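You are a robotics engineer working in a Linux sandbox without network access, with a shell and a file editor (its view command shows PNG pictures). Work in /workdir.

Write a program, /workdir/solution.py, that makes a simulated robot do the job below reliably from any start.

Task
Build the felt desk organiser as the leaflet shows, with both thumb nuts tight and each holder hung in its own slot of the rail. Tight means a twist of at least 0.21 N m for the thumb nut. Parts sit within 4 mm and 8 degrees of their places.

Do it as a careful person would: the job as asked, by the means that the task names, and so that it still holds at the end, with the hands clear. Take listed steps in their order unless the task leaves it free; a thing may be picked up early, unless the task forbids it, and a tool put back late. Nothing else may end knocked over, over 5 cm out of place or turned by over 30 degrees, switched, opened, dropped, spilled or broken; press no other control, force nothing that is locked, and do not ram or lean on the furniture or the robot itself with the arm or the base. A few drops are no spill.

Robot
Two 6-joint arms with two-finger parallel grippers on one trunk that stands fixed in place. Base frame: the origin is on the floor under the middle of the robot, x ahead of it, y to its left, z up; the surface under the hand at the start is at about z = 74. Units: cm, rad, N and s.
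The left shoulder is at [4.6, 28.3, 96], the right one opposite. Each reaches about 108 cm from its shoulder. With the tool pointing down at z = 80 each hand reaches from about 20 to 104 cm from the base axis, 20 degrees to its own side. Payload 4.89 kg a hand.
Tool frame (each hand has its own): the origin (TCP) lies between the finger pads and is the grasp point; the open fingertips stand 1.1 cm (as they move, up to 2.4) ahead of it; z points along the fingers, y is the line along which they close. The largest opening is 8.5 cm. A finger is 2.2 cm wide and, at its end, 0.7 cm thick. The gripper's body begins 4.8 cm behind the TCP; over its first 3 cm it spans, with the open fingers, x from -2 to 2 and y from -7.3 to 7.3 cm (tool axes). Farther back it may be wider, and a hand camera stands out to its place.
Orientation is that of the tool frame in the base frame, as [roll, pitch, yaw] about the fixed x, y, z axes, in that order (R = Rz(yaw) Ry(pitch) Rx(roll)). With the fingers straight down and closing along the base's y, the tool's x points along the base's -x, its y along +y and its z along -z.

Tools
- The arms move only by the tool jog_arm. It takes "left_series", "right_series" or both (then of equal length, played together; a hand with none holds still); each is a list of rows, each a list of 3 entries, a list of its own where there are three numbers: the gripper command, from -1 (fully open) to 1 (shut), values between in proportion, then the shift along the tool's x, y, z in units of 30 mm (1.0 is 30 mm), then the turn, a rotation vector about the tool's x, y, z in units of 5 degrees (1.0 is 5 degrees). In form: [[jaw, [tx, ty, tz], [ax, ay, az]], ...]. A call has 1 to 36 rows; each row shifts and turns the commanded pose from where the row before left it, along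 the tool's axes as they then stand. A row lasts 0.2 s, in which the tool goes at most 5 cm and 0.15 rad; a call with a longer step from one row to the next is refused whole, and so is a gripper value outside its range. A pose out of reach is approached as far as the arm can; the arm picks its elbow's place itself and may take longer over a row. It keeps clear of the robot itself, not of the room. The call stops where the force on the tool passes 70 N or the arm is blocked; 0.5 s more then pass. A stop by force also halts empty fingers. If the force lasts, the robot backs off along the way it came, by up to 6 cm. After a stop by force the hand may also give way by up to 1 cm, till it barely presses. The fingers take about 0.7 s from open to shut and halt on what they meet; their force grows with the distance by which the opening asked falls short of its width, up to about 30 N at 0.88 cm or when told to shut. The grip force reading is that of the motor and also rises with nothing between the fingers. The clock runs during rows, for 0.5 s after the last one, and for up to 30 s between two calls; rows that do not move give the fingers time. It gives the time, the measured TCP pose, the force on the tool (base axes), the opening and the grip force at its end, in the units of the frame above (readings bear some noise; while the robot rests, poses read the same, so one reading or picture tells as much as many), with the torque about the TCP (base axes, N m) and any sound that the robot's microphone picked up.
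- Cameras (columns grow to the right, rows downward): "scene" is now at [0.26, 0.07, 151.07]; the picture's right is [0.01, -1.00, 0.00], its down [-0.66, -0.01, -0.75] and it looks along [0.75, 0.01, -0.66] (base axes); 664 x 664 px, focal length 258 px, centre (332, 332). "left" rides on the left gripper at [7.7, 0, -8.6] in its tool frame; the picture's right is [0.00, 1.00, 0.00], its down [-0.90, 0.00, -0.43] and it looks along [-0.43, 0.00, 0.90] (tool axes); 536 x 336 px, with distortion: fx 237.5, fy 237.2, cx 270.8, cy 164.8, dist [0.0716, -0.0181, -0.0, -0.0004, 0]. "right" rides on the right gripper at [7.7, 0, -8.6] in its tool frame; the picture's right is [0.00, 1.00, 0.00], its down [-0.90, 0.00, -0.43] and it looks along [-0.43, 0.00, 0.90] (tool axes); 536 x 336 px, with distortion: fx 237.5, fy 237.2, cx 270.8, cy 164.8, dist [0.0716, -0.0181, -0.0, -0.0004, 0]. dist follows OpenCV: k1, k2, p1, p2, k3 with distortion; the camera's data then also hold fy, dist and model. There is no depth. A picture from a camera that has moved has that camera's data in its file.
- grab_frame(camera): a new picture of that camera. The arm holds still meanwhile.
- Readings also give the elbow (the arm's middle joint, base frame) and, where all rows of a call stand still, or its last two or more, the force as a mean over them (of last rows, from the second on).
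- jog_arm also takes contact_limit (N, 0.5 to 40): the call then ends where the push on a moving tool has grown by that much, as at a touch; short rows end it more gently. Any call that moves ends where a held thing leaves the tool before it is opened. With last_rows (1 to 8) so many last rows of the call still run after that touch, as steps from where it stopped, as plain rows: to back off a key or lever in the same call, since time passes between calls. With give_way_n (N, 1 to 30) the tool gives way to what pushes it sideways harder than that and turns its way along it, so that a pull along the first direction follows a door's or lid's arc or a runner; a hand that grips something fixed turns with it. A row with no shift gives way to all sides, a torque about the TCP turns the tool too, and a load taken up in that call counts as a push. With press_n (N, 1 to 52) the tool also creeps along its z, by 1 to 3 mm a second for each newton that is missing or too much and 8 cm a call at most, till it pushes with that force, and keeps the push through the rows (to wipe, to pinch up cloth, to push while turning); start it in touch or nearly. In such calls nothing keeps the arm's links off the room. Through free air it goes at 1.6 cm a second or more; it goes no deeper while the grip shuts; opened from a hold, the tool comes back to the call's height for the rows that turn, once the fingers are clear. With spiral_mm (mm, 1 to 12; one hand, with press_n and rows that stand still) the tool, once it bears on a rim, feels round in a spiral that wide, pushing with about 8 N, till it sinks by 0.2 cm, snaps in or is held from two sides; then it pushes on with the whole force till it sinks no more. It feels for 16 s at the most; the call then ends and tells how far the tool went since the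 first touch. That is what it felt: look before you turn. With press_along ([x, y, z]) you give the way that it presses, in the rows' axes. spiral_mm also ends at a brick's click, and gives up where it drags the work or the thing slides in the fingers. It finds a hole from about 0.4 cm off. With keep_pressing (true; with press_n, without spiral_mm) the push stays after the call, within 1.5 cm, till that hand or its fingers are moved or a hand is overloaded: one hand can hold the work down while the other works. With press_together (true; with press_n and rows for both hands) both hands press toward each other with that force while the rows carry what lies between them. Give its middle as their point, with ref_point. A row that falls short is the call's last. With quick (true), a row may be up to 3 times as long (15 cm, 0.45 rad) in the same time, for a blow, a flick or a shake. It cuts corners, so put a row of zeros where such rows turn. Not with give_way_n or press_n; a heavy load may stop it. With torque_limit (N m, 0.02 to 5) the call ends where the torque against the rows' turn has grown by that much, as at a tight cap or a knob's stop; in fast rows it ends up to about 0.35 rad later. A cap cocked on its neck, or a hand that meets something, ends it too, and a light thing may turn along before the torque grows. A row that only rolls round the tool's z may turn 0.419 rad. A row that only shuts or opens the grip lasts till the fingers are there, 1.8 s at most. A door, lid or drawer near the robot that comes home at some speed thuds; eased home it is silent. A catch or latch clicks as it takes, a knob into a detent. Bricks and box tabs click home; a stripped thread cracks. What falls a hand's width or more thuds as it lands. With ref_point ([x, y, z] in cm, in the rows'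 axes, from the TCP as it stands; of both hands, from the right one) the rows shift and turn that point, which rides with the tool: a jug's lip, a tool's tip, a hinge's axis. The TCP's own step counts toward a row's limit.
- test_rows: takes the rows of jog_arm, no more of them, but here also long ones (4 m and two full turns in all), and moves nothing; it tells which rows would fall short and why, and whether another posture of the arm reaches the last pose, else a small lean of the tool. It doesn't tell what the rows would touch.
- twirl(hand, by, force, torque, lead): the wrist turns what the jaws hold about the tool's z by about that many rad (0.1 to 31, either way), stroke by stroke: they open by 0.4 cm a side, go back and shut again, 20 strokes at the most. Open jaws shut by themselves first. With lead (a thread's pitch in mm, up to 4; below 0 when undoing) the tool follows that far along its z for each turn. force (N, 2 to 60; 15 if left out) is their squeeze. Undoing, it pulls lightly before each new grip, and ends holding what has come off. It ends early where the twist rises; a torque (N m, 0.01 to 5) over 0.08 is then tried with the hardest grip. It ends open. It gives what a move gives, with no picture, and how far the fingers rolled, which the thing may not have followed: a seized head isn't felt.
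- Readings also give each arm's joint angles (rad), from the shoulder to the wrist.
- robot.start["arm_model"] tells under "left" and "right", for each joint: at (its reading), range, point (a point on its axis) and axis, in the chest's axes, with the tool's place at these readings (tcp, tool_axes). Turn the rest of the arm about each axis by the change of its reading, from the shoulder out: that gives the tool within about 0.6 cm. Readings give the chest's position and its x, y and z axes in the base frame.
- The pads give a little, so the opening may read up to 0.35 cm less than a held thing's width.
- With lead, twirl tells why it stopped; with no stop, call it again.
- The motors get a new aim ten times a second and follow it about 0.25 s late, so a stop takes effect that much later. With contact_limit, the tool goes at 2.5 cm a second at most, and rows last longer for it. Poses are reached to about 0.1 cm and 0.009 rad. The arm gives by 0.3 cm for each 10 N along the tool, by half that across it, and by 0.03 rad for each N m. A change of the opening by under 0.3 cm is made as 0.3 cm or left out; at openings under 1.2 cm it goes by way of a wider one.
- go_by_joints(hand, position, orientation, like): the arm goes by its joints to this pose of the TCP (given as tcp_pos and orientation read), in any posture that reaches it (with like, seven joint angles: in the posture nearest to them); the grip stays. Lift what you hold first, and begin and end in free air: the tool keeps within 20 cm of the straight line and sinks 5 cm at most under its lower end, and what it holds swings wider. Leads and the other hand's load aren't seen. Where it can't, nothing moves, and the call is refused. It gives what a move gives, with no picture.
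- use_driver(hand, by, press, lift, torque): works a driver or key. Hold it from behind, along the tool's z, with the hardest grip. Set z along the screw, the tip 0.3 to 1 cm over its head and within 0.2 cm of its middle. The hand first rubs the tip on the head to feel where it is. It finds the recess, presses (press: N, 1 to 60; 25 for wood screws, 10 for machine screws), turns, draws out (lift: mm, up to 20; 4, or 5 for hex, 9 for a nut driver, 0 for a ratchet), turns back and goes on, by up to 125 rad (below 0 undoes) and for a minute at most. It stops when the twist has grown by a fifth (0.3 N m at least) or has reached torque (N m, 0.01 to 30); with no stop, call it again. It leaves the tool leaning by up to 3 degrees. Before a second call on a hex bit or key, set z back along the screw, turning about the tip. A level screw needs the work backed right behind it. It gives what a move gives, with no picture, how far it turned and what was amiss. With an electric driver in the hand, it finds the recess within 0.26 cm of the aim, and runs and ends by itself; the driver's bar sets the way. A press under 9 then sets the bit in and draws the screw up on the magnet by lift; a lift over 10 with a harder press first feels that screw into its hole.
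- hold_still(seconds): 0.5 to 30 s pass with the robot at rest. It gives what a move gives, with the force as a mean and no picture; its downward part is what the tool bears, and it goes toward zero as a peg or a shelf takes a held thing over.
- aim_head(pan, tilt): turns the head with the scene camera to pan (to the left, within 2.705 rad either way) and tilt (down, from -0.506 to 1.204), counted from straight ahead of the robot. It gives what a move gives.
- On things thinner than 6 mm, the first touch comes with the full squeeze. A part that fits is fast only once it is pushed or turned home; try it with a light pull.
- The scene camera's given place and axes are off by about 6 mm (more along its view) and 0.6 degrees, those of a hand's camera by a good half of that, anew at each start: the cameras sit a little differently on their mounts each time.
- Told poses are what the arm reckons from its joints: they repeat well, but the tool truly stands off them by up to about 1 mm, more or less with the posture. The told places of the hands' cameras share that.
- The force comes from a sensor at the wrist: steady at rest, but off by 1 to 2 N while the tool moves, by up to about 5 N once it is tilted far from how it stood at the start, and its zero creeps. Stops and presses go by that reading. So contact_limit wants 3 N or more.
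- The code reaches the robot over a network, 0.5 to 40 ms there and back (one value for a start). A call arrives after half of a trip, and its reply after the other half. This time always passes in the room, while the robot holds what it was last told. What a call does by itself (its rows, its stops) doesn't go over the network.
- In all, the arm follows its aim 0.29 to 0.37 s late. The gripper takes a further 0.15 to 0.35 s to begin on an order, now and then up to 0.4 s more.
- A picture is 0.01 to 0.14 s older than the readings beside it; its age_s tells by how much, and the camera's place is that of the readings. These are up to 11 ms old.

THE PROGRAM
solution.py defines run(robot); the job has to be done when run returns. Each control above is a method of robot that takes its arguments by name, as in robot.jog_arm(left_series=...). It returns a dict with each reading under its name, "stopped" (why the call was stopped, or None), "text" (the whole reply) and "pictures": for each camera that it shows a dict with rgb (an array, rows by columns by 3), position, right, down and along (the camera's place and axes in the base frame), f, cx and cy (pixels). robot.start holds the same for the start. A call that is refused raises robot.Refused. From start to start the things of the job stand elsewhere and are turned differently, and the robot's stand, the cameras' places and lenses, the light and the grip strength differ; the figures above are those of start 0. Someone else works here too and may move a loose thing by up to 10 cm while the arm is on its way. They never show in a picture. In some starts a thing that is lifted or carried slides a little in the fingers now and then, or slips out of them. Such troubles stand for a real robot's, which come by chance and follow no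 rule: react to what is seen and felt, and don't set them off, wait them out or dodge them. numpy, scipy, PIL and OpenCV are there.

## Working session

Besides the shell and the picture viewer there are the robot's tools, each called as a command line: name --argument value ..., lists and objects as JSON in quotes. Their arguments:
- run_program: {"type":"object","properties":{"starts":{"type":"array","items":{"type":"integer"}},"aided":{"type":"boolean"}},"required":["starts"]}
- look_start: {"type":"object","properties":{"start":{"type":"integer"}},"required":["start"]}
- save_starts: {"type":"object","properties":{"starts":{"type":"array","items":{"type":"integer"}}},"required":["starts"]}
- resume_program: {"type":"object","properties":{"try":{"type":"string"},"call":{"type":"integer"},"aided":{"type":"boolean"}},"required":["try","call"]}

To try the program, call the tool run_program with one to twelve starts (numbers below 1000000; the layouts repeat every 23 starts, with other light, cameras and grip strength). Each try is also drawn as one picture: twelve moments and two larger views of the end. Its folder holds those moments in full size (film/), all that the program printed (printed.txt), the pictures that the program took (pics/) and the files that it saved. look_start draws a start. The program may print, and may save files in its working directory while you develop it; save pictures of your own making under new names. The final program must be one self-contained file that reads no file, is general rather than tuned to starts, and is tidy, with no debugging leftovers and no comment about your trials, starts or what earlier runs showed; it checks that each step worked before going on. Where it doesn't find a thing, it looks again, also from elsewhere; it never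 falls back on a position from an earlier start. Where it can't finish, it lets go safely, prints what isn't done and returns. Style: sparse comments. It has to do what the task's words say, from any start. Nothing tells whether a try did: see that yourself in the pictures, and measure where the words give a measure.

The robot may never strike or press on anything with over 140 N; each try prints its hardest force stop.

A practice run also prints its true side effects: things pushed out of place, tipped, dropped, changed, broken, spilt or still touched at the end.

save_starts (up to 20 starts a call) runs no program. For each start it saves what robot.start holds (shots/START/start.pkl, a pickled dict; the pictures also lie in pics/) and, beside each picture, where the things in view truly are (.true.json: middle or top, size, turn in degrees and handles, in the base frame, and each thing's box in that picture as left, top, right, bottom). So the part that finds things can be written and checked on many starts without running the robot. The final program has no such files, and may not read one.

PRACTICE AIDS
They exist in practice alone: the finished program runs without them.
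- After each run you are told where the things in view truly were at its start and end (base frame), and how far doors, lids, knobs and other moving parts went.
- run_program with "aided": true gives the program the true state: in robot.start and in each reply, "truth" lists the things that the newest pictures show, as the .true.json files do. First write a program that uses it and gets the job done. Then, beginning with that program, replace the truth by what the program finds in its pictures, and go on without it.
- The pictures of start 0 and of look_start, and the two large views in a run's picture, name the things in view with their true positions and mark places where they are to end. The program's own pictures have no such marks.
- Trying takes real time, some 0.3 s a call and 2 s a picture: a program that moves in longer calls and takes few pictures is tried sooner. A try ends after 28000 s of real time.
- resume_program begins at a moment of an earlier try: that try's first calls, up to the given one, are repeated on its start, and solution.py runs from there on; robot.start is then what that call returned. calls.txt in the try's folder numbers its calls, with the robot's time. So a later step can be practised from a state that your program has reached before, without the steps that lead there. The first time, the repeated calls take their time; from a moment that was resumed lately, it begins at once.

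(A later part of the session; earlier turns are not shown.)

```bash
cd /workdir; cat dev/src/f_*
```

```text
# Handling

NEVER, BACK, SPARE = np.inf, 5.0, 0.8
MEETING = np.array([58.0, 0.0, 100.0])


def strain(arm, tools):
    stretch, roll, ok = arm.posture(tools)
    cost = 2.5 * (1 + tools[..., 2, 2]) + 1.5 * ramp(stretch, REACH - 3, REACH) + ramp(abs(roll), 2.5, 2.97)
    return np.where(ok & (tools[..., 2, 2] < 0.3), cost, NEVER)


def effort(arm, grasps, way, obstacles, cost=0.0):
    """For each grasp, how awkward it is to take the part along a way and to reach or leave it at the way's end."""
    tools = way[:, None] @ grasps.T
    tools = np.concatenate([tools, tools[-1:] @ pose(-BACK * Z)])
    cost = cost + strain(arm, tools).max(0)
    which = np.flatnonzero(cost < NEVER)
    if len(which):
        low = grasps.hands(which, SPARE).at(tools[-2, which]).lowest() < TABLE + 0.1
        cost[which[low]], which = NEVER, which[~low]
    if len(which):
        hands = grasps.hands(which, SPARE).at(tools[:, which])
        gap = np.minimum(hands.gap(obstacles, 1.0), arm.links(tools[:, which]).gap(obstacles + TOP, 2.0) - 1).min(0)
        cost[which] += np.where(gap > -0.3, 2.5 * ramp(gap, 1.0, 0.1) ** 2 + 24 * ramp(gap, 0.15, -0.3), NEVER)
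    return cost


def lowered(T, height=3.0):
    return pose(np.outer((height, 0), Z)) @ T


class Plan:
    """Finds how to get a part to one of some goals: at once, by setting it down, or from hand to hand."""

    def __init__(self, bench, part, ways, allowed=None, keep_out=None):
        self.bench, self.part, self.arms, self.ways = bench, part, bench.arms, ways
        self.obstacles, grasps, holder = bench.others(part), part.shape.grasps, bench.holder(part)
        if holder:
            grasps = Grasps([(grasps.T, grasps.width, grasps.poor), (inv(holder.hold)[None], [holder.span], [0.0])])
            self.start = np.full((2, len(grasps.T)), NEVER)
            self.start[self.arms.index(holder), -1] = 0
        else:
            self.start = np.array([effort(arm, grasps, lowered(part.T), self.obstacles) for arm in self.arms])
        self.grasps, self.keep_out = grasps, keep_out
        barred = np.where(allowed(grasps.T), 0, NEVER) if allowed else 0
        self.ends = np.array([[effort(arm, grasps, way, keep_out or self.obstacles, barred) for way in ways]
                              for arm in self.arms])
        self.holding = np.tile(grasps.poor, (2, 1))
        if holder:
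            self.holding[self.arms.index(bench.other(holder)), -1] = NEVER
        self.cost, self.step = self.best_step(must_rest=keep_out is not None)

    def best_step(self, must_rest):
        """The cost of the best plan and its first step: arm, grasp, what to do, and where."""
        finish = self.ends.min(1) + self.holding
        total = self.start + finish
        a, g = np.unravel_index(total.argmin(), total.shape)
        best = NEVER if must_rest else total[a, g], (self.arms[a], g, "mount", self.ends[a, :, g].argmin())
        if best[0] < 8.5 or self.start.min() == NEVER:
            return best
        best = min(best, self.by_table(finish, must_rest), key=lambda option: option[0])
        if best[0] > 14 and not must_rest:
            best = min(best, self.by_hand(finish), key=lambda option: option[0])
        return best

    def resting_places(self):
        shape, bench = self.part.shape, self.bench
        spots = np.c_[np.mgrid[63:92:1.5, -50:46:1.5].reshape(2, -1).T, np.full(20 * 64, TABLE)]
        crowd = self.obstacles + self.keep_out if self.keep_out else self.obstacles
        space = Solids.boxes([(0, 0, 0, 0, 0, 12)]).at(pose(spots)).gap(crowd, 9.0)
        worth = np.minimum(space, 1.5 * bench.room(spots)) - 0.03 * norm(spots - self.part.centre(), axis=1)
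        left, right = (arm.posture(pose(spots + 5 * Z, DOWN))[0] < REACH - 3 for arm in self.arms)
        places, turns = [], about(Z, np.arange(0, 360, 30 if shape.radius < 10 else 15))
        for zone in (left & right, left, right) * 2 + (left & right,):
            spot = spots[np.where(zone, worth, -NEVER).argmax()]
            worth[norm(spots - spot, axis=1) < 8] = -NEVER
            places.append(pose(spot, turns)[:, None] @ shape.rests)
        kinds = np.tile(np.arange(len(shape.rests)), sum(map(len, places)))
        places = np.concatenate(places).reshape(-1, 4, 4)
        ok = (shape.solids.at(places).gap(crowd) > 1.5) & (bench.room(carry(places, shape.corners)).min(1) > 1.5)
        return places[ok], kinds[ok]

    def by_table(self, finish, must_rest):
        places, kinds = self.resting_places()
        if not len(places):
            return NEVER, None
        grasps, shape = self.grasps, self.part.shape
        above = grasps.hands(slice(None), SPARE).at(shape.rests[:, None] @ grasps.T).lowest() > 0.1
        j, g = np.nonzero(above[kinds])
        at = np.full((2, len(places), len(grasps.T)), NEVER, np.float32)
        at[:, j, g] = [strain(arm, places[j] @ grasps.T[g]) for arm in self.arms]
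        fee = 3 + 0.3 * (place(places, shape.weight_at)[:, 2] - TABLE) + 0.01 * apart(places, self.part.T)[0]
        crowd = self.obstacles + self.keep_out if must_rest else self.obstacles
        checked = set()
        while len(checked) < 150:
            stages, onward = [], finish
            for _ in range(3):
                later = fee + (at + onward[:, None]).min((0, 2))
                stages.append((onward, later))
                onward = np.minimum(finish, self.holding + (at + later[:, None]).min(1))
            via = at + later[:, None]
            total = self.start + self.holding + via.min(1)
            a, g = np.unravel_index(total.argmin(), total.shape)
            if total[a, g] == NEVER:
                break
            chain = [via[a, :, g].argmin()]
            for (onward, _), (_, later) in zip(stages[::-1], stages[-2::-1]):
                b, h = np.unravel_index((at[:, chain[-1]] + onward).argmin(), onward.shape)
                if onward[b, h] < finish[b, h]:
                    chain.append((at[b, :, h] + later).argmin())
            if checked.issuperset(chain):
                return total[a, g], (self.arms[a], g, "set down", places[chain[0]])
            for j in set(chain) - checked:
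                at[:, j] = [effort(arm, grasps, lowered(places[j]), crowd) for arm in self.arms]
                checked.add(j)
        return NEVER, None

    def by_hand(self, finish):
        grasps, shape, best = self.grasps, self.part.shape, (NEVER, None)
        R = Rotation.random(500, random_state=RNG).as_matrix()
        meetings = pose(MEETING - R @ shape.middle, R)
        for a, (giver, taker) in enumerate((self.arms, self.arms[::-1])):
            before, after = self.start[a] + self.holding[a], finish[1 - a]
            gs, hs = (i[cost[i] < NEVER] for cost in (before, after)
                      for i in [np.argsort(cost + RNG.uniform(0, 1.5, len(cost)))[:70]])
            if not len(gs) or not len(hs):
                continue
            hands = grasps.hands(hs, SPARE).at(grasps.T[hs] @ pose(np.outer((0, -2.5, -BACK), Z))[:, None])
            gaps = np.array([hands.gap(hand_solids(grasps.width[g], SPARE).at(grasps.T[g]), 1.0).min(0) for g in gs])
            pairs = before[gs, None] + after[hs] + np.where(gaps > 0.2, 2.5 * ramp(gaps, 1.0, 0.2), NEVER)
            give, take = meetings[:, None] @ grasps.T[gs], meetings[:, None] @ grasps.T[hs]
            total = 4 + pairs + 0.5 * (strain(giver, give)[:, :, None] + strain(taker, take)[:, None])
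            for index in np.argsort(total, axis=None)[:3000:6]:
                m, g, h = np.unravel_index(index, total.shape)
                if total[m, g, h] >= best[0]:
                    break
                busy = giver.links(give[m, g]) + hand_solids(grasps.width[gs[g]]).at(give[m, g])
                tools = take[m, h] @ pose(np.outer((0, -10), Z))
                reaching = taker.links(tools) + hand_solids(8.5)[-3:].at(tools)
                room = self.obstacles + TOP
                if strain(taker, tools).max() < NEVER and min(reaching.gap(busy + room).min(), busy.gap(room)) > 2:
                    best = total[m, g, h], (giver, gs[g], "hand over", (meetings[m], hs[h]))
        return best


class Handler(Lookout):
    """Takes, sets down and hands over parts."""

    def settle(self, arm, goal, within, point=(0, 0, 0)):
        """Creeps on till a point in the tool's frame is where the goal has it."""
        for _ in range(3):
            distance, angle = apart(arm.T, goal, point)
            if distance < within and angle < 6 * within:
                return
            stopped = self.glide(arm, goal, 0.6, contact_limit=8)
            if stopped:
                raise Trouble(f"the {arm.name} hand met something: {stopped}")

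    def take(self, arm, part, grasp, width):
        giver = self.holder(part)
        if not giver:
            self.withdraw(self.other(arm))
        obstacles, near = self.obstacles(arm), self.obstacles(arm, part)
        tools = part.T @ grasp @ pose(np.outer((10, 8, 6.5, BACK), -Z))
        gaps = (arm.links(tools) + hand_solids(width, SPARE).at(tools)).gap(obstacles)
        self.travel(arm, tools[np.argmax(arm.posture(tools)[2] * np.minimum(gaps, 1.0))])
        way = straight(arm.T, part.T @ grasp)
        gaps = np.array([hand_solids(width, spare).at(way).gap(near[1:]).min() for spare in (3, 2, 1.4, SPARE)])
        self.jaws(arm, width + (3, 2, 1.4, SPARE)[np.argmax(np.minimum(gaps, 0.5))])
        self.inspect(arm, part)
        self.glide(arm, part.T @ grasp @ pose(-min(BACK, apart(arm.T, part.T @ grasp)[0]) * Z))
        stopped = self.glide(arm, part.T @ grasp, 0.6, contact_limit=6)
        before = part.T
        if stopped or not self.refit(part, [self.shoot(arm)]) or apart(before, part.T, part.shape.middle)[0] > 0.7:
            self.back_off(arm)
            raise (Trouble if giver else partial(Lost, part))("was not where the fingers came down")
        self.settle(arm, part.T @ grasp, 0.12)
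        self.jaws(arm, width - (0.85 if part.shape.radius > 7 else 0.5))
        if not width - 0.45 < arm.width < width + 0.25:
            self.jaws(arm, width + SPARE)
            self.back_off(arm)
            raise (Trouble if giver else partial(Lost, part))("was not gripped as planned")
        if giver:
            self.let_go(giver)
        arm.part, arm.hold, arm.span, part.shots = part, inv(grasp), width, []

    def inspect(self, arm, part):
        """Checks from just above the part that it is there and is not lying some other way round."""
        shot = self.shoot(arm)
        if not self.refit(part, [shot]) and not self.holder(part):
            raise Lost(part, "is not where it was")
        if part.shots:
            shots, others = best_shots(part, part.shots, 4) + [shot, shot], self.others(part)
            doubt = doubt_of(part)
            value, T = polish(part.shape, [part.T], shots, others, doubt is FREE)
            if is_new(part.shape, T, [part.T], 1.5, 20) and value > best_fit(part.shape, [part.T], shots, others)[0][0]:
                part.T, part.shots = T, part.shots + [shot]
                raise Trouble(f"the {part.name} lies another way round")

    def back_off(self, arm):
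        goal = arm.T @ pose(-BACK * Z)
        self.glide(arm, goal if arm.posture(goal)[2] else arm.pulled_in(goal), 1.0)

    def let_go(self, arm):
        arm.part = None
        self.jaws(arm, arm.span + SPARE)
        self.back_off(arm)

    def lift(self, arm):
        """Draws the held part clear of its surroundings, straight up if that is free."""
        obstacles, heights = self.obstacles(arm), np.arange(0, 24, 0.5)
        aside = about(Z, np.arange(0, 360, 30)) @ X
        best = None
        for way in [Z, -arm.T[:3, 2], *unit(aside + Z), *unit(aside + 0.2 * Z)]:
            path = pose(np.outer(heights, way)) @ arm.T
            gaps = np.where(arm.posture(path)[2], arm.solids(path).gap(obstacles), -NEVER)
            end = np.argmax((gaps > 1.2) | (np.roll(gaps, -1) == -NEVER))
            if end == 0 and gaps[0] > 1.2:
                return
            worth = min(gaps[:end + 1].min() - min(gaps[0], 0) + 0.3, 0) + min(gaps[end] - 0.3, 0)
            if best is None or worth > best[0]:
                best = worth, path[end]
        stopped = self.glide(arm, best[1], 0.8, contact_limit=18)
        if stopped:
            raise Trouble(f"the {arm.part.name} did not come free: {stopped}")

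    def set_down(self, arm, T):
        part = arm.part
        self.travel(arm, pose(2 * Z) @ T @ inv(arm.hold))
        self.refit(part, [self.shoot(arm)])
        self.glide(arm, pose(0.6 * Z) @ T @ inv(arm.hold), 0.6, contact_limit=4)
        self.glide(arm, pose(-0.3 * Z) @ T @ inv(arm.hold), 0.12, contact_limit=4)
        part.T = at_height(part.shape, levelled(part.shape, part.T)[0], 0)
        self.let_go(arm)

    def advance(self, plan):
        """Does the plan's first step, short of mounting; returns the arm if the part is now ready for that."""
        if plan.cost == NEVER:
            raise NoWay(f"no way to handle the {plan.part.name}")
        (arm, g, action, where), part, grasps = plan.step, plan.part, plan.grasps
        if not arm.part:
            self.take(arm, part, grasps.T[g], grasps.width[g])
        if action == "mount":
            return arm
        self.lift(arm)
        if action == "set down":
            self.set_down(arm, where)
        else:
            self.withdraw(self.other(arm))
            self.travel(arm, where[0] @ inv(arm.hold))
            self.take(self.other(arm), part, grasps.T[where[1]], grasps.width[where[1]])
        return None
```

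```bash
cd /workdir; cat dev/src/g_*; cat dev/z_debug.py; cat dev/rec.py; cat dev/dbg.sh dev/build.sh dev/ed.py
```

```text
# Building. For each part in the leaflet's order: its place on the base, and the height at which it goes in.

SEATS = {"first post": (pose((-ROD, 0, PLATE)), ROD_TOP),
         "second post": (pose((ROD, 0, PLATE), about(Z, 180)), ROD_TOP),
         "wide panel": (pose((0, 0, RIB)), POST_TOP),
         "rail": (pose((0, 0, 8.6)), POST_TOP),
         "narrow panel": (pose((0, 0, 11.0)), POST_TOP),
         "top bar": (pose((0, 0, POST_TOP)), ROD_TOP),
         "first nut": (pose((-ROD, 0, 17.1)), ROD_TOP),
         "second nut": (pose((ROD, 0, 17.1)), ROD_TOP)}
for _name, _x in reversed(SLOTS.items()):
    _foot = 11.3 - SHAPES[_name].corners[:, 2].max()
    SEATS[_name] = pose((_x, -1.27, _foot)), _foot + 1.25
FRAME = Solids.join([SHAPES["base"].solids] + [SHAPES[name].solids.at(SEATS[name][0]) for name in list(SEATS)[:6]])
RELEASED = np.array([0.2, 0.2, 0.3, 0.02, 0.02, 0.02])
TIGHT = 0.32


def coaxial(tools):
    return tools[:, 2, 2] < -0.999


def fetching(arms, part, obstacles):
    grasps = part.shape.grasps
    return min((effort(arm, grasps, lowered(part.T), obstacles) + grasps.poor).min() for arm in arms)


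class Builder(Handler):
    def small_parts(self):
        return [part for part in self.parts.values() if part.shape.radius < 7]

    def seat(self, part):
        return self.base.T @ SEATS[part.name][0]

    def rise(self, part):
        seat, entry = SEATS[part.name]
        return entry - seat[2, 3]

    def offset(self, part):
        """The part's shift from its seat in the base's axes, and its turn in degrees."""
        turned, seat = part.T @ part.shape.twins, self.seat(part)
        angles = apart(turned, seat)[1]
        shift = place(turned[angles.argmin()], part.shape.middle) - place(seat, part.shape.middle)
        return shift @ self.base.T[:3, :3], angles.min()

    def is_seated(self, part):
        shift, angle = self.offset(part)
        return norm(shift) < 0.38 and angle < (1.5 if part.shape.radius > 12 else 12 if part.shape is NUT else 7.5)

    def is_engaged(self, part):
        """Whether the part is already on its rod, in its grooves or in its slot."""
        shift, angle = self.offset(part)
        return (norm(shift[:2]) < 0.5 and -0.5 < shift[2] < self.rise(part) - 0.2
                and (angle < 12 or part.shape is POST and part.T[2, 2] > 0.99))

    def hover(self, part):
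        """Where the part waits before it goes in, from its seat."""
        return (0, -1.3, self.rise(part) + 0.6) if part.name in SLOTS else (0, 0, self.rise(part) + 1.3)

    def plan(self, part, site=None, keep_out=None):
        base, seat = self.base.T if site is None else site, SEATS[part.name][0]
        twins, first = part.shape.twins[::2 if part.shape is NUT else 1], self.hover(part)
        if self.is_engaged(part):
            twins, first = twins[[apart(base @ seat @ twins, part.T)[1].argmin()]], self.offset(part)[0]
        shifts = np.vstack([first, np.outer(np.linspace(first[2], 0, 2 + int(first[2] / 3)), Z)])
        ways = [base @ pose(shifts) @ seat @ twin for twin in twins]
        return Plan(self, part, ways, coaxial if part.shape is NUT else None, keep_out)

    def choose_site(self):
        """Where the base is best slid to, so that the hands reach all over it."""
        base, small = self.base, self.small_parts()
        x, y, yaw = np.mgrid[-28:5, -12:13:2, -24:25:8].reshape(3, -1)
        sites = nudged(base.T, np.c_[x, y, np.zeros((len(x), 3)), np.radians(yaw)], base.centre())
        cost = 0.1 * np.hypot(x, y) + 0.04 * abs(yaw) + 2 * (abs(x) + abs(y) + abs(yaw) > 0)
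        fetcher = min(self.arms, key=lambda arm: norm(arm.shoulder - self.parts["wide panel"].centre()))
        probes = [(self.arms, pose([(x, 0, 21)], DOWN), 2, 900) for x in (-ROD, ROD)]
        probes += [(self.arms, pose([(x, -3.5, 18)], about(X, 15) @ DOWN), 2, 100) for x in SLOTS.values()]
        probes += [([fetcher], pose([(-3, 0, 25), (3, 0, 25)], DOWN), 6, 25)]
        for arms, tools, weight, fine in probes:
            stretch = np.min([arm.posture(sites @ tool)[0] for arm in arms for tool in tools], 0)
            cost += weight * ramp(stretch, REACH - 4, REACH - 1) + fine * ramp(stretch, REACH - 1.2, REACH + 9)
        cost += 30 * ramp(self.room(carry(sites, base.shape.corners)).min(1), 3, 0)
        sites, cost = sites[np.argsort(cost)[:900]], np.sort(cost)[:900]
        swept = base.shape.solids[:1].at(between(base.T, sites[:, None], np.linspace(0, 1, 7)))
        fixed = self.others(base, *small)
        cost += 100 * (swept.gap(fixed).min(1) < min(base.solids().gap(fixed) - 0.05, 1.2))
        cost += 6 * ramp(FRAME.at(sites).gap(fixed, 6.0), 6, 0) ** 2
        in_way = np.array([(swept.gap(p.solids()).min(1) < 1.0) & (apart(sites, base.T)[0] > 0.1) for p in small])
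        cost += 3.5 * in_way.sum(0) + sum(ramp(FRAME.at(sites).gap(p.solids(), 4.0), 4, 1) * ~flags
                                          for p, flags in zip(small, in_way))
        return sites[cost.argmin()]

    def prepare(self):
        """Clears the way for the base and slides it within reach; tells whether it is there."""
        if self.site is None:
            self.site = self.choose_site()
        base, site = self.base, self.site
        swept = base.shape.solids[:1].at(straight(base.T, site, 3)).flat()
        far = apart(base.T, site)[0] > 0.9 or apart(base.T, site)[1] > 4
        later = solids_of(self.fixtures) + FRAME.at(site)
        for part in sorted(self.small_parts(), key=lambda p: not self.holder(p)):
            if (self.holder(part) or far and part.solids().gap(swept) < 0.9
                    or fetching(self.arms, part, later) > fetching(self.arms, part, self.others(part)) + 6):
                self.advance(self.plan(part, site, swept + FRAME.at(site)))
                return False
        if far:
            self.drag(site)
        return not far

    def drag(self, site):
        """Slides the base over the table by its two rods."""
        base, holds = self.base, {}
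        path = straight(base.T, site, 0.5)
        heading, pitch, roll, height = np.array(list(product(range(-60, 61, 15), (25, 35, 45, 55), (0, 180),
                                                             (6, 8, 10, 12, 14)))).T
        R = about(Z, heading) @ about(Y, -pitch) @ DOWN @ about(Z, roll)
        for arm in self.arms:
            rod = ROD * arm.side * np.sign(base.T[1, 0]) * X
            tools = pose(place(path, rod)[:, None] + height[:, None] * Z - R[:, :, 2], R)
            ends = tools[[0, -1]] @ pose(-BACK * Z)
            checked = np.concatenate([tools[::4], tools[-1:], ends])
            gap = (arm.links(checked) + hand_solids(4.0).at(checked)).gap(self.others(base) + TOP).min(0)
            gap = np.minimum(gap, hand_solids(4.0).at(tools[0]).gap(base.solids()))
            cost = strain(arm, checked).max(0) + 0.15 * height + 4 * ramp(gap, 1.5, 0.3) + 0.01 * abs(heading)
            cost[(gap < 0.3) | (heading * arm.side > 15)] = NEVER
            if cost.min() == NEVER:
                raise NoWay("no way to take the base by its rods")
            holds[arm] = rod, height[cost.argmin()], R[cost.argmin()]

        def tool(arm, T):
            rod, height, R = holds[arm]
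            return pose(place(T, rod) + height * Z - R[:, 2], R)

        for arm in self.arms:
            self.jaws(arm, 4.0)
            self.travel(arm, tool(arm, base.T) @ pose(-BACK * Z))
        self.check_base()
        for arm in self.arms:
            if self.glide(arm, tool(arm, base.T), 0.6, contact_limit=6):
                raise Trouble("a hand met something on its way to a rod")
        for arm in self.arms:
            self.jaws(arm, 0)
        stopped = "a rod was missed"
        if all(0.3 < arm.width < 0.9 for arm in self.arms):
            path = straight(base.T, site, 0.5)
            stopped = self.jog({arm: tool(arm, path) for arm in self.arms}, contact_limit=25)
            base.move(path[sum(apart(tool(arm, path), arm.T)[0] for arm in self.arms).argmin()])
        for arm in self.arms:
            self.jaws(arm, 4.0)
            self.back_off(arm)
        self.check_base()
        if stopped:
            raise Trouble(f"sliding the base: {stopped}")

    def check_base(self):
        self.base.shots = [self.shoot(arm) for arm in self.arms]
        if not self.refit(self.base, self.base.shots, doubt=SETTLED):
            raise Lost(self.base, "is not where it was")

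    def watch(self, arm, part, way):
        """Shots of the held part over its place, by its own hand and by the free one, which ends clear of the way."""
        observer, seat = self.other(arm), SEATS[part.name][0]
        spots = [(x, 0, SEATS[part.name][1]) for x in ([-15, 15] if part.shape.radius > 12 else [seat[0, 3]])]
        spots = carry(self.base.T, np.array([(seat[0, 3], -1, 11)] if part.name in SLOTS else spots, float))
        spot = spots[norm(spots - observer.shoulder, axis=1).argmin()]
        edge_sets = [e[norm(e[:, :3] - spot, axis=1) < 6] for e in (part.edges(), self.base.edges())]
        busy = arm.solids(np.concatenate([way, way[-1:] @ pose(-BACK * Z)])).flat()
        views = self.viewpoints(observer, edge_sets, 2, (19, 26, 34))
        views.sort(key=lambda T: observer.solids(T).gap(busy))
        shots = self.look_from(observer, views)
        if observer.solids().gap(busy) < 2:
            shots += self.look_from(observer, self.viewpoints(observer, edge_sets, 1, (26, 34, 42), busy))
        if observer.solids().gap(busy) < 1.5:
            self.withdraw(observer)
        return shots + [self.shoot(arm)]

    def glance(self):
        return [self.shoot(arm) for arm in self.arms if not arm.is_home()]

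    def insert(self, arm, part, seat):
        """Brings the held part to its seat, given in the base's frame, and lets go of it there."""
        rise, hover = self.rise(part), self.hover(part)

        def tool(height, ahead=0.0):
            return self.base.T @ pose((0, ahead, height)) @ seat @ inv(arm.hold)

        def look(shots):
            before = carry(part.T, part.shape.corners)
            if not self.refit(part, shots, True):
                raise Trouble(f"the {part.name} cannot be made out in the hand")
            return norm(carry(part.T, part.shape.corners) - before, axis=1).max()

        if not self.is_engaged(part):
            if abs(self.offset(part)[0][:2]).max() > 2:
                self.lift(arm)
            for _ in range(3):
                self.travel(arm, tool(hover[2], hover[1]))
                if look(self.watch(arm, part, np.array([tool(h) for h in np.linspace(hover[2], 0, 6)]))) < 0.8:
                    break
            self.glide(arm, tool(hover[2], hover[1]), 0.6)
            self.settle(arm, tool(rise + 0.4), 0.07, place(inv(tool(0)) @ self.seat(part), (0, 0, 0)))
            stopped = self.glide(arm, tool(rise - 0.8), 0.12, contact_limit=4)
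            if part.shape is not NUT and (stopped or part.shape.radius > 12 and look(self.glance()) > 0.4):
                self.glide(arm, pose(1.5 * Z) @ arm.T, 0.5)
                raise Trouble(f"the {part.name} did not go in")
        if part.shape is NUT:
            return self.tighten(arm, part)
        if self.offset(part)[0][2] > 1:
            self.glide(arm, tool(0.5), 0.5, contact_limit=12)
        self.glide(arm, tool(-0.3), 0.15, contact_limit=10)
        self.let_go(arm)
        self.verify(part)

    def tighten(self, arm, part):
        arm.part = None
        stops = 0
        for _ in range(7):
            reply = self.read(self.robot.twirl(hand=arm.name, by=31, force=25, torque=TIGHT, lead=1.0), True)
            stops += bool(reply["stopped"])
            if stops > 1:
                break
        arm.asked = arm.width
        part.T = self.seat(part)
        self.let_go(arm)
        self.verify(part)

    def verify(self, part):
        if not self.refit(part, self.glance(), True, RELEASED):
            raise Lost(part, "is not to be seen in its place")

    def mount(self, part):
        """Does the next step for a part; tells whether it is in place."""
        if not self.holder(part) and self.is_seated(part):
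            if part.name not in SLOTS:
                part.T = self.seat(part)
            self.base.mounted.append(part)
            return True
        plan = self.plan(part)
        arm = self.advance(plan)
        if arm:
            self.insert(arm, part, inv(self.base.T) @ plan.ways[plan.step[3]][-1])
        return False

    def assign(self, first, second):
        """Gives two like parts the seats that are the easier to get them to."""
        costs = []
        for _ in range(2):
            costs.append(sum(min(self.plan(part).cost, 50) for part in (first, second)))
            first.T, second.T, first.shots, second.shots = second.T, first.T, second.shots, first.shots
        if costs[1] < costs[0]:
            first.T, second.T, first.shots, second.shots = second.T, first.T, second.shots, first.shots

    def persist(self, step, rounds):
        """Repeats a step until it tells that it is done, and picks up after whatever goes wrong."""
        troubles = 0
        for _ in range(rounds):
            try:
                for part in self.parts.values():
                    if part.lost:
                        self.locate(part)
                if step():
                    return
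            except (Trouble, self.robot.Refused) as trouble:
                print(trouble)
                troubles += 1
                if troubles > 8:
                    break
        raise Trouble("too many attempts")

    def build(self):
        self.site = None
        self.survey()
        if not self.base.mounted:
            self.persist(self.prepare, 30)
        for name in SEATS:
            if self.parts[name] in self.base.mounted:
                continue
            if name.startswith("first"):
                self.assign(self.parts[name], self.parts[name.replace("first", "second")])
            self.persist(partial(self.mount, self.parts[name]), 16)
        for arm in self.arms:
            self.withdraw(arm)


def run(robot):
    builder = Builder(robot)
    try:
        builder.build()
    except Trouble as trouble:
        print(trouble)


# ---- development only ----
import re, pickle, traceback, time, builtins
RESUME = None
LOG = open("log.txt", "w") if __name__ != "sol" else None
TN={'organiser base':('base',(0,-1.85,9.05)),'wide felt panel':('wide panel',(0,0,3.6)),'narrow felt panel':('narrow panel',(0,0,2.5)),'slotted rail':('rail',(0,-.38,1.2)),'top bar':('top bar',(0,0,.5)),
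 'pen cup':('pen cup',(0,-1.7,3.75)),'clip dish':('clip dish',(0,-1.6,1.6)),'marker pocket':('marker pocket',(0,-1.02,2.75)),'cable hook':('cable hook',(0,-1.3,2.5)),'grooved post':('post',(.4,0,7.65)),'thumb nut':('nut',(0,0,.8))}
def r_(v, n=2): return np.round(np.asarray(v, float), n).tolist()
class Proxy:
    def __init__(s, robot): s.r, s.n, s.start, s.Refused, s.truth, s.clock = robot, 0, robot.start, robot.Refused, None, 0
    def __getattr__(s, name):
        def call(**k):
            o = getattr(s.r, name)(**k)
            if name == "test_rows":
                if "fall short" in o["text"]: LOG.write(f"# {s.n} TEST " + re.sub(r"(\d+, )+", "..", o["text"])[:200] + "\n")
                return o
            s.text = o["text"]; s.n += 1; s.clock = o.get("clock", s.clock)
            if name == "grab_frame": s.truth = o.get("truth"); return o
            who = [f.name for f in traceback.extract_stack()[:-1] if f.name not in ("jog", "call", "persist", "build", "run", "w", "advance", "mount")][-3:]
            hs = [h for h in ("left", "right") if h + "_series" in k or k.get("hand") == h]
            LOG.write(f"  {s.n} t{s.clock:.0f} {'/'.join(who)} " + " ".join(f"{h[0]} p{r_(o[h+'_tcp_pos'])} F{r_(o[h+'_ft_force'],1)} M{r_(o[h+'_moment'])} w{o[h+'_opening']}" for h in hs)
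                      + (f" STOP {o['stopped']}" if o["stopped"] else "") + (f" HEARD {o['heard']}" if o.get("heard") else "") + "\n"); LOG.flush()
            extra = [x for x in o if not x.startswith(("left_", "right_", "chest", "head")) and x not in ("stopped", "text", "clock", "truth", "pictures", "heard")]
            if extra and name != "twirl": LOG.write(f"# {s.n} EXTRA " + str({x: o[x] for x in extra})[:400] + "\n")
            if name == "twirl": LOG.write("TWIRL " + " | ".join(l for l in o["text"].split("\n") if not l.startswith(("left_", "right_", "chest", "head"))) + "\n")
            return o
        return call
def log(*a):
    LOG.write(f"# {PROXY.n} " + " ".join(map(str, a)) + "\n"); LOG.flush()
def print(*a):
    log("PRINT", *a); builtins.print(PROXY.n, *a)
def vs_truth(part):
    out = ""
    key = part.name.split()[-1] if part.shape in (POST, NUT) else part.name
    c = [(t, place(part.T, TN[t["name"]][1]) - t["centre"]) for t in PROXY.truth or [] if TN.get(t["name"], [0])[0] == key]
    if c:
        t, e = min(c, key=lambda x: norm(x[1]))
        out = f" err{r_(e)} yaw{np.degrees(np.arctan2(part.T[1,0],part.T[0,0])):.1f}/{t['yaw']} tilt{np.degrees(np.arccos(min(1,part.T[2,2]))):.1f}/{t['tilt']}"
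    return out
def overlay(shots, things, others, centre, name, size):
    ims = []
    for shot in shots[-6:]:
        half = int(np.clip(size * 237 / norm(shot.eye - centre), 40, 170)); sc = 200 / half
        o = shot.project(np.array([centre], float))[0][0].round() - half
        im = cv2.warpAffine((255 * (shot.image / 255) ** .7).astype("uint8"), np.array([[sc, 0, -o[0] * sc], [0, sc, -o[1] * sc]], float), (400, 400), flags=cv2.INTER_CUBIC)
        for t in things:
            f = shot.match(t.edges(), t.shape.colour, t.solids(), others + solids_of([x for x in things if x is not t]), 1.5)
            if f is not None:
                for q, off, g in zip((shot.project(f[0])[0] - o) * sc, f[2], f[3]):
                    cv2.circle(im, (int(q[0] * 16), int(q[1] * 16)), 16, (0, 255, 0) if g > 6 and abs(off) < .8 else (255, 0, 255), -1, cv2.LINE_AA, 4)
        ims.append(im[::-1, ::-1] if shot.R[2, 1] > 0 else im)
    if ims: cv2.imwrite(f"ov_{PROXY.n:04d}_{name.replace(' ', '_')}.jpg", np.hstack(ims)[:, :, ::-1])
def state(s):
    return dict(n=PROXY.n, parts={n: (p.T, p.lost) for n, p in s.parts.items()}, mounted=[p.name for p in s.base.mounted], table=s.table, bare=None if s.bare is None else s.bare.astype("f2"), site=s.site,
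                fixtures=[(t.name, t.T, [tuple(np.c_[t.shape.corners.min(0), t.shape.corners.max(0)].ravel())]) for t in s.fixtures],
                arms=[(a.camera.error, a.camera.wood, a.asked, a.part and a.part.name, a.hold, a.span, a.T, a.width) for a in s.arms])
def record(s, kind, part, shots, **more):
    for h in shots:
        if not hasattr(h, "png"): h.png = cv2.imencode(".png", h.image.astype("uint8"))[1]
    pickle.dump(dict(state(s), part=part.name, truth=PROXY.truth, shots=[(h.told, h.png, h.focal, h.centre, h.lens, h.camera is s.right.camera, h.wood, h.arms.T, h.arms.size) for h in shots], **more), open(f"{kind}_{PROXY.n:04d}.pkl", "wb"))
class Debug(Builder):
    def refit(s, part, shots, with_base=False, doubt=None):
        T0, B0 = part.T, s.base.T
        record(s, "refit", part, shots, with_base=with_base, doubt=doubt)
        v = super().refit(part, shots, with_base, doubt)
        extra = f" base moved {r_(s.base.T[:3,3]-B0[:3,3])} {apart(B0,s.base.T)[1]:.2f}deg{vs_truth(s.base)} off {r_(s.offset(part)[0])} {s.offset(part)[1]:.1f}" if with_base else ""
        log(f"refit {part.name} n{len(shots)} seen {s.seen:.2f} moved {r_(part.centre()-place(T0,part.shape.middle))} {apart(T0,part.T)[1]:.1f}deg{vs_truth(part)}{extra}")
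        overlay(shots, [part] + [s.base] * with_base, s.others(part, *[s.base] * with_base), part.centre(), part.name, part.shape.radius + 3)
        return v
    def jog(s, paths, **k):
        r = super().jog(paths, **k)
        if r == "it fell short":
            for a, p in paths.items(): log("SHORT", a.name, r_(p[-1][:3, 3]), r_(a.T[:3, 3]), r_(a.posture(p[-1])[:2]), "")
        return r
    def confirm(s, part, leaning=False):
        T0 = part.T
        ok = super().confirm(part, leaning)
        record(s, "confirm", part, part.shots[:8], leaning=leaning, T0=T0)
        log(f"confirm {part.name} {ok} leaning {leaning} at {r_(part.centre(),1)} merit {merit(part, part.shots[:2], s.others(part)):.2f}{vs_truth(part)}")
        overlay(part.shots[:2], [part], s.others(part), part.centre(), "c_" + part.name, part.shape.radius + 3)
        return ok
    def advance(s, plan):
        if plan.step:
            arm, g, act, _ = plan.step; T = plan.part.T @ plan.grasps.T[g]
            log(f"plan {plan.part.name} {arm.name} {act} cost {plan.cost:.1f} tool z{r_(T[:3,2])} x{r_(T[:3,0])} at {r_(plan.grasps.T[g][:3,3],1)}")
        return super().advance(plan)
    def survey(s):
        if RESUME:
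            st = pickle.load(open(RESUME, "rb")); PROXY.n = st["n"]
            for n, (T, lost) in st["parts"].items(): s.parts[n].T, s.parts[n].lost = T, lost
            s.base.mounted = [s.parts[n] for n in st["mounted"]]
            s.fixtures = [Thing(n, {"leaflet": LEAFLET, "peg holder": PEG_HOLDER, "slotted holder": SLOTTED_HOLDER}.get(n) or fixture_shape(b), T) for n, T, b in st["fixtures"]]
            s.table, s.bare, s.site = st["table"], st["bare"], st["site"]
            for a, (e, w, asked, part, hold, span, *_) in zip(s.arms, st["arms"]):
                a.camera.error, a.camera.wood, a.asked, a.part, a.hold, a.span = e, w, asked, s.parts.get(part), hold, span
            return
        super().survey()
        log("survey", [(t.name, r_(t.centre(), 0)) for t in s.fixtures], [r_(a.camera.error, 3) for a in s.arms])
        for p in s.parts.values(): log(f"  {p.name} {r_(p.centre(),1)} merit {merit(p, p.shots, s.others(p)):.2f}{vs_truth(p)}")
    def persist(s, step, rounds):
        def w():
            pickle.dump(state(s), open(f"st_{PROXY.n:04d}.pkl", "wb"))
            return step()
        return super().persist(w, rounds)
_Builder, _run = Builder, run
def run(robot):
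    global PROXY, Builder
    PROXY, Builder = Proxy(robot), Debug
    t0, c0 = time.time(), time.process_time()
    try: _run(PROXY)
    except Exception: log(traceback.format_exc()); builtins.print(traceback.format_exc()[-900:])
    builtins.print(f"calls {PROXY.n} clock {PROXY.clock:.0f} wall {time.time()-t0:.0f} cpu {time.process_time()-c0:.0f}")
from data import *
import sol
START=pickle.load(open('/workdir/shots/0/start.pkl','rb'))
def load(path):
    st=pickle.load(open(path if path[0]=='/' else '/workdir/runs/'+path,'rb'))
    class R: start=START
    s=Builder(R)
    for n,(T,lost) in st['parts'].items(): s.parts[n].T,s.parts[n].lost=T,lost
    s.base.mounted=[s.parts[n] for n in st['mounted']]
    s.fixtures=[Thing(n,{"leaflet":LEAFLET,"peg holder":PEG_HOLDER,"slotted holder":SLOTTED_HOLDER}.get(n) or fixture_shape(b),T) for n,T,b in st['fixtures']]
    s.table,s.bare,s.site=st['table'],st['bare'],st['site']
    for a,(e,w,asked,part,hold,span,T,width,*_) in zip(s.arms,st['arms']):
        a.camera.error,a.camera.wood,a.asked,a.part,a.hold,a.span,a.T,a.aim,a.width=e,w,asked,s.parts.get(part),hold,span,T,T,width
    shots=[]
    for told,png,focal,centre,lens,right,wood,aT,aS in st.get('shots',[]):
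        pic=dict(right=told[:3,0],down=told[:3,1],along=told[:3,2],position=told[:3,3],rgb=cv2.imdecode(png,1),f=focal[0],fy=focal[1],cx=centre[0],cy=centre[1],dist=lens)
        h=Shot(pic,s.arms[right].camera,Solids(aT,aS)); h.wood=wood; shots.append(h)
    return s,s.parts.get(st.get('part')),shots,st
def true_of(part,truth):
    key=part.name.split()[-1] if part.shape in(POST,NUT) else part.name
    c=[(t,place(part.T,TN[t['name']][1])-t['centre']) for t in truth or [] if TN.get(t['name'],[0])[0]==key]
    return min(c,key=lambda x:norm(x[1])) if c else (None,np.full(3,np.nan))
def zoom(shot,things,others,centre,size,px=500,dots=True):
    half=float(np.clip(size*237/norm(shot.eye-centre),15,200)); sc=px/2/half
    o=shot.project(np.array([centre],float))[0][0].round()-half
    im=cv2.warpAffine((255*(shot.image/255)**.7).astype('uint8'),np.array([[sc,0,-o[0]*sc],[0,sc,-o[1]*sc]],float),(px,px),flags=cv2.INTER_CUBIC)
    for t in things if dots else []:
        f=shot.match(t.edges(),t.shape.colour,t.solids(),others+solids_of([x for x in things if x is not t]),1.5)
        if f is not None:
            for q,off,g in zip((f[4]-o)*sc,f[2],f[3]):
                cv2.circle(im,(int(q[0]*16),int(q[1]*16)),20,(0,255,0) if g>6 and abs(off)<.8 else (255,0,255),-1,cv2.LINE_AA,4)
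    return im[::-1,::-1] if shot.R[2,1]>0 else im
def show(ims,cols): grid(ims,cols,'/workdir/view/a.png')
def ortho(h,T,o,u,v,ru,rv,sc=45,gamma=.8):
    a,b=np.meshgrid(ru[0]+np.arange(int((ru[1]-ru[0])*sc))/sc,rv[1]-np.arange(int((rv[1]-rv[0])*sc))/sc)
    P=carry(T,(np.array(o)+a[...,None]*u+b[...,None]*v).reshape(-1,3)); uv=h.project(P)[0].reshape(a.shape+(2,))
    im=sample(h.image,uv[...,0],uv[...,1],cv2.INTER_CUBIC).clip(0,255); im=(255*(im/255)**gamma).astype('uint8').copy()
    for x in range(int(np.ceil(ru[0])),int(ru[1])+1):
        for y in range(int(np.ceil(rv[0])),int(rv[1])+1): cv2.circle(im,(int((x-ru[0])*sc),int((rv[1]-y)*sc)),1+(y==0 or x%5==0),(0,255,255),-1)
    return im
#!/bin/sh
# dbg.sh [state.pkl] : development build into solution.py
sh /workdir/dev/build.sh; cat /workdir/dev/sol.py /workdir/dev/z_debug.py > /workdir/solution.py
[ -n "$1" ] && sed -i "s|^RESUME = None|RESUME = '/workdir/runs/$1'|" /workdir/solution.py
python -m py_compile /workdir/solution.py
#!/bin/sh
cat /workdir/dev/src/[a-y]_*.py > /workdir/dev/sol.py
def sub(p,a,b):
    import glob
    p=glob.glob('/workdir/dev/src/'+p+'*')[0]; s=open(p).read(); assert s.count(a)==1,(p,s.count(a),a); open(p,'w').write(s.replace(a,b))
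def span(p,a,z,b):
    import glob
    p=glob.glob('/workdir/dev/src/'+p+'*')[0]; s=open(p).read(); assert s.count(a)==1,(p,s.count(a),a); i=s.index(a); j=s.index(z,i) if z else len(s); open(p,'w').write(s[:i]+b+s[j:])
```

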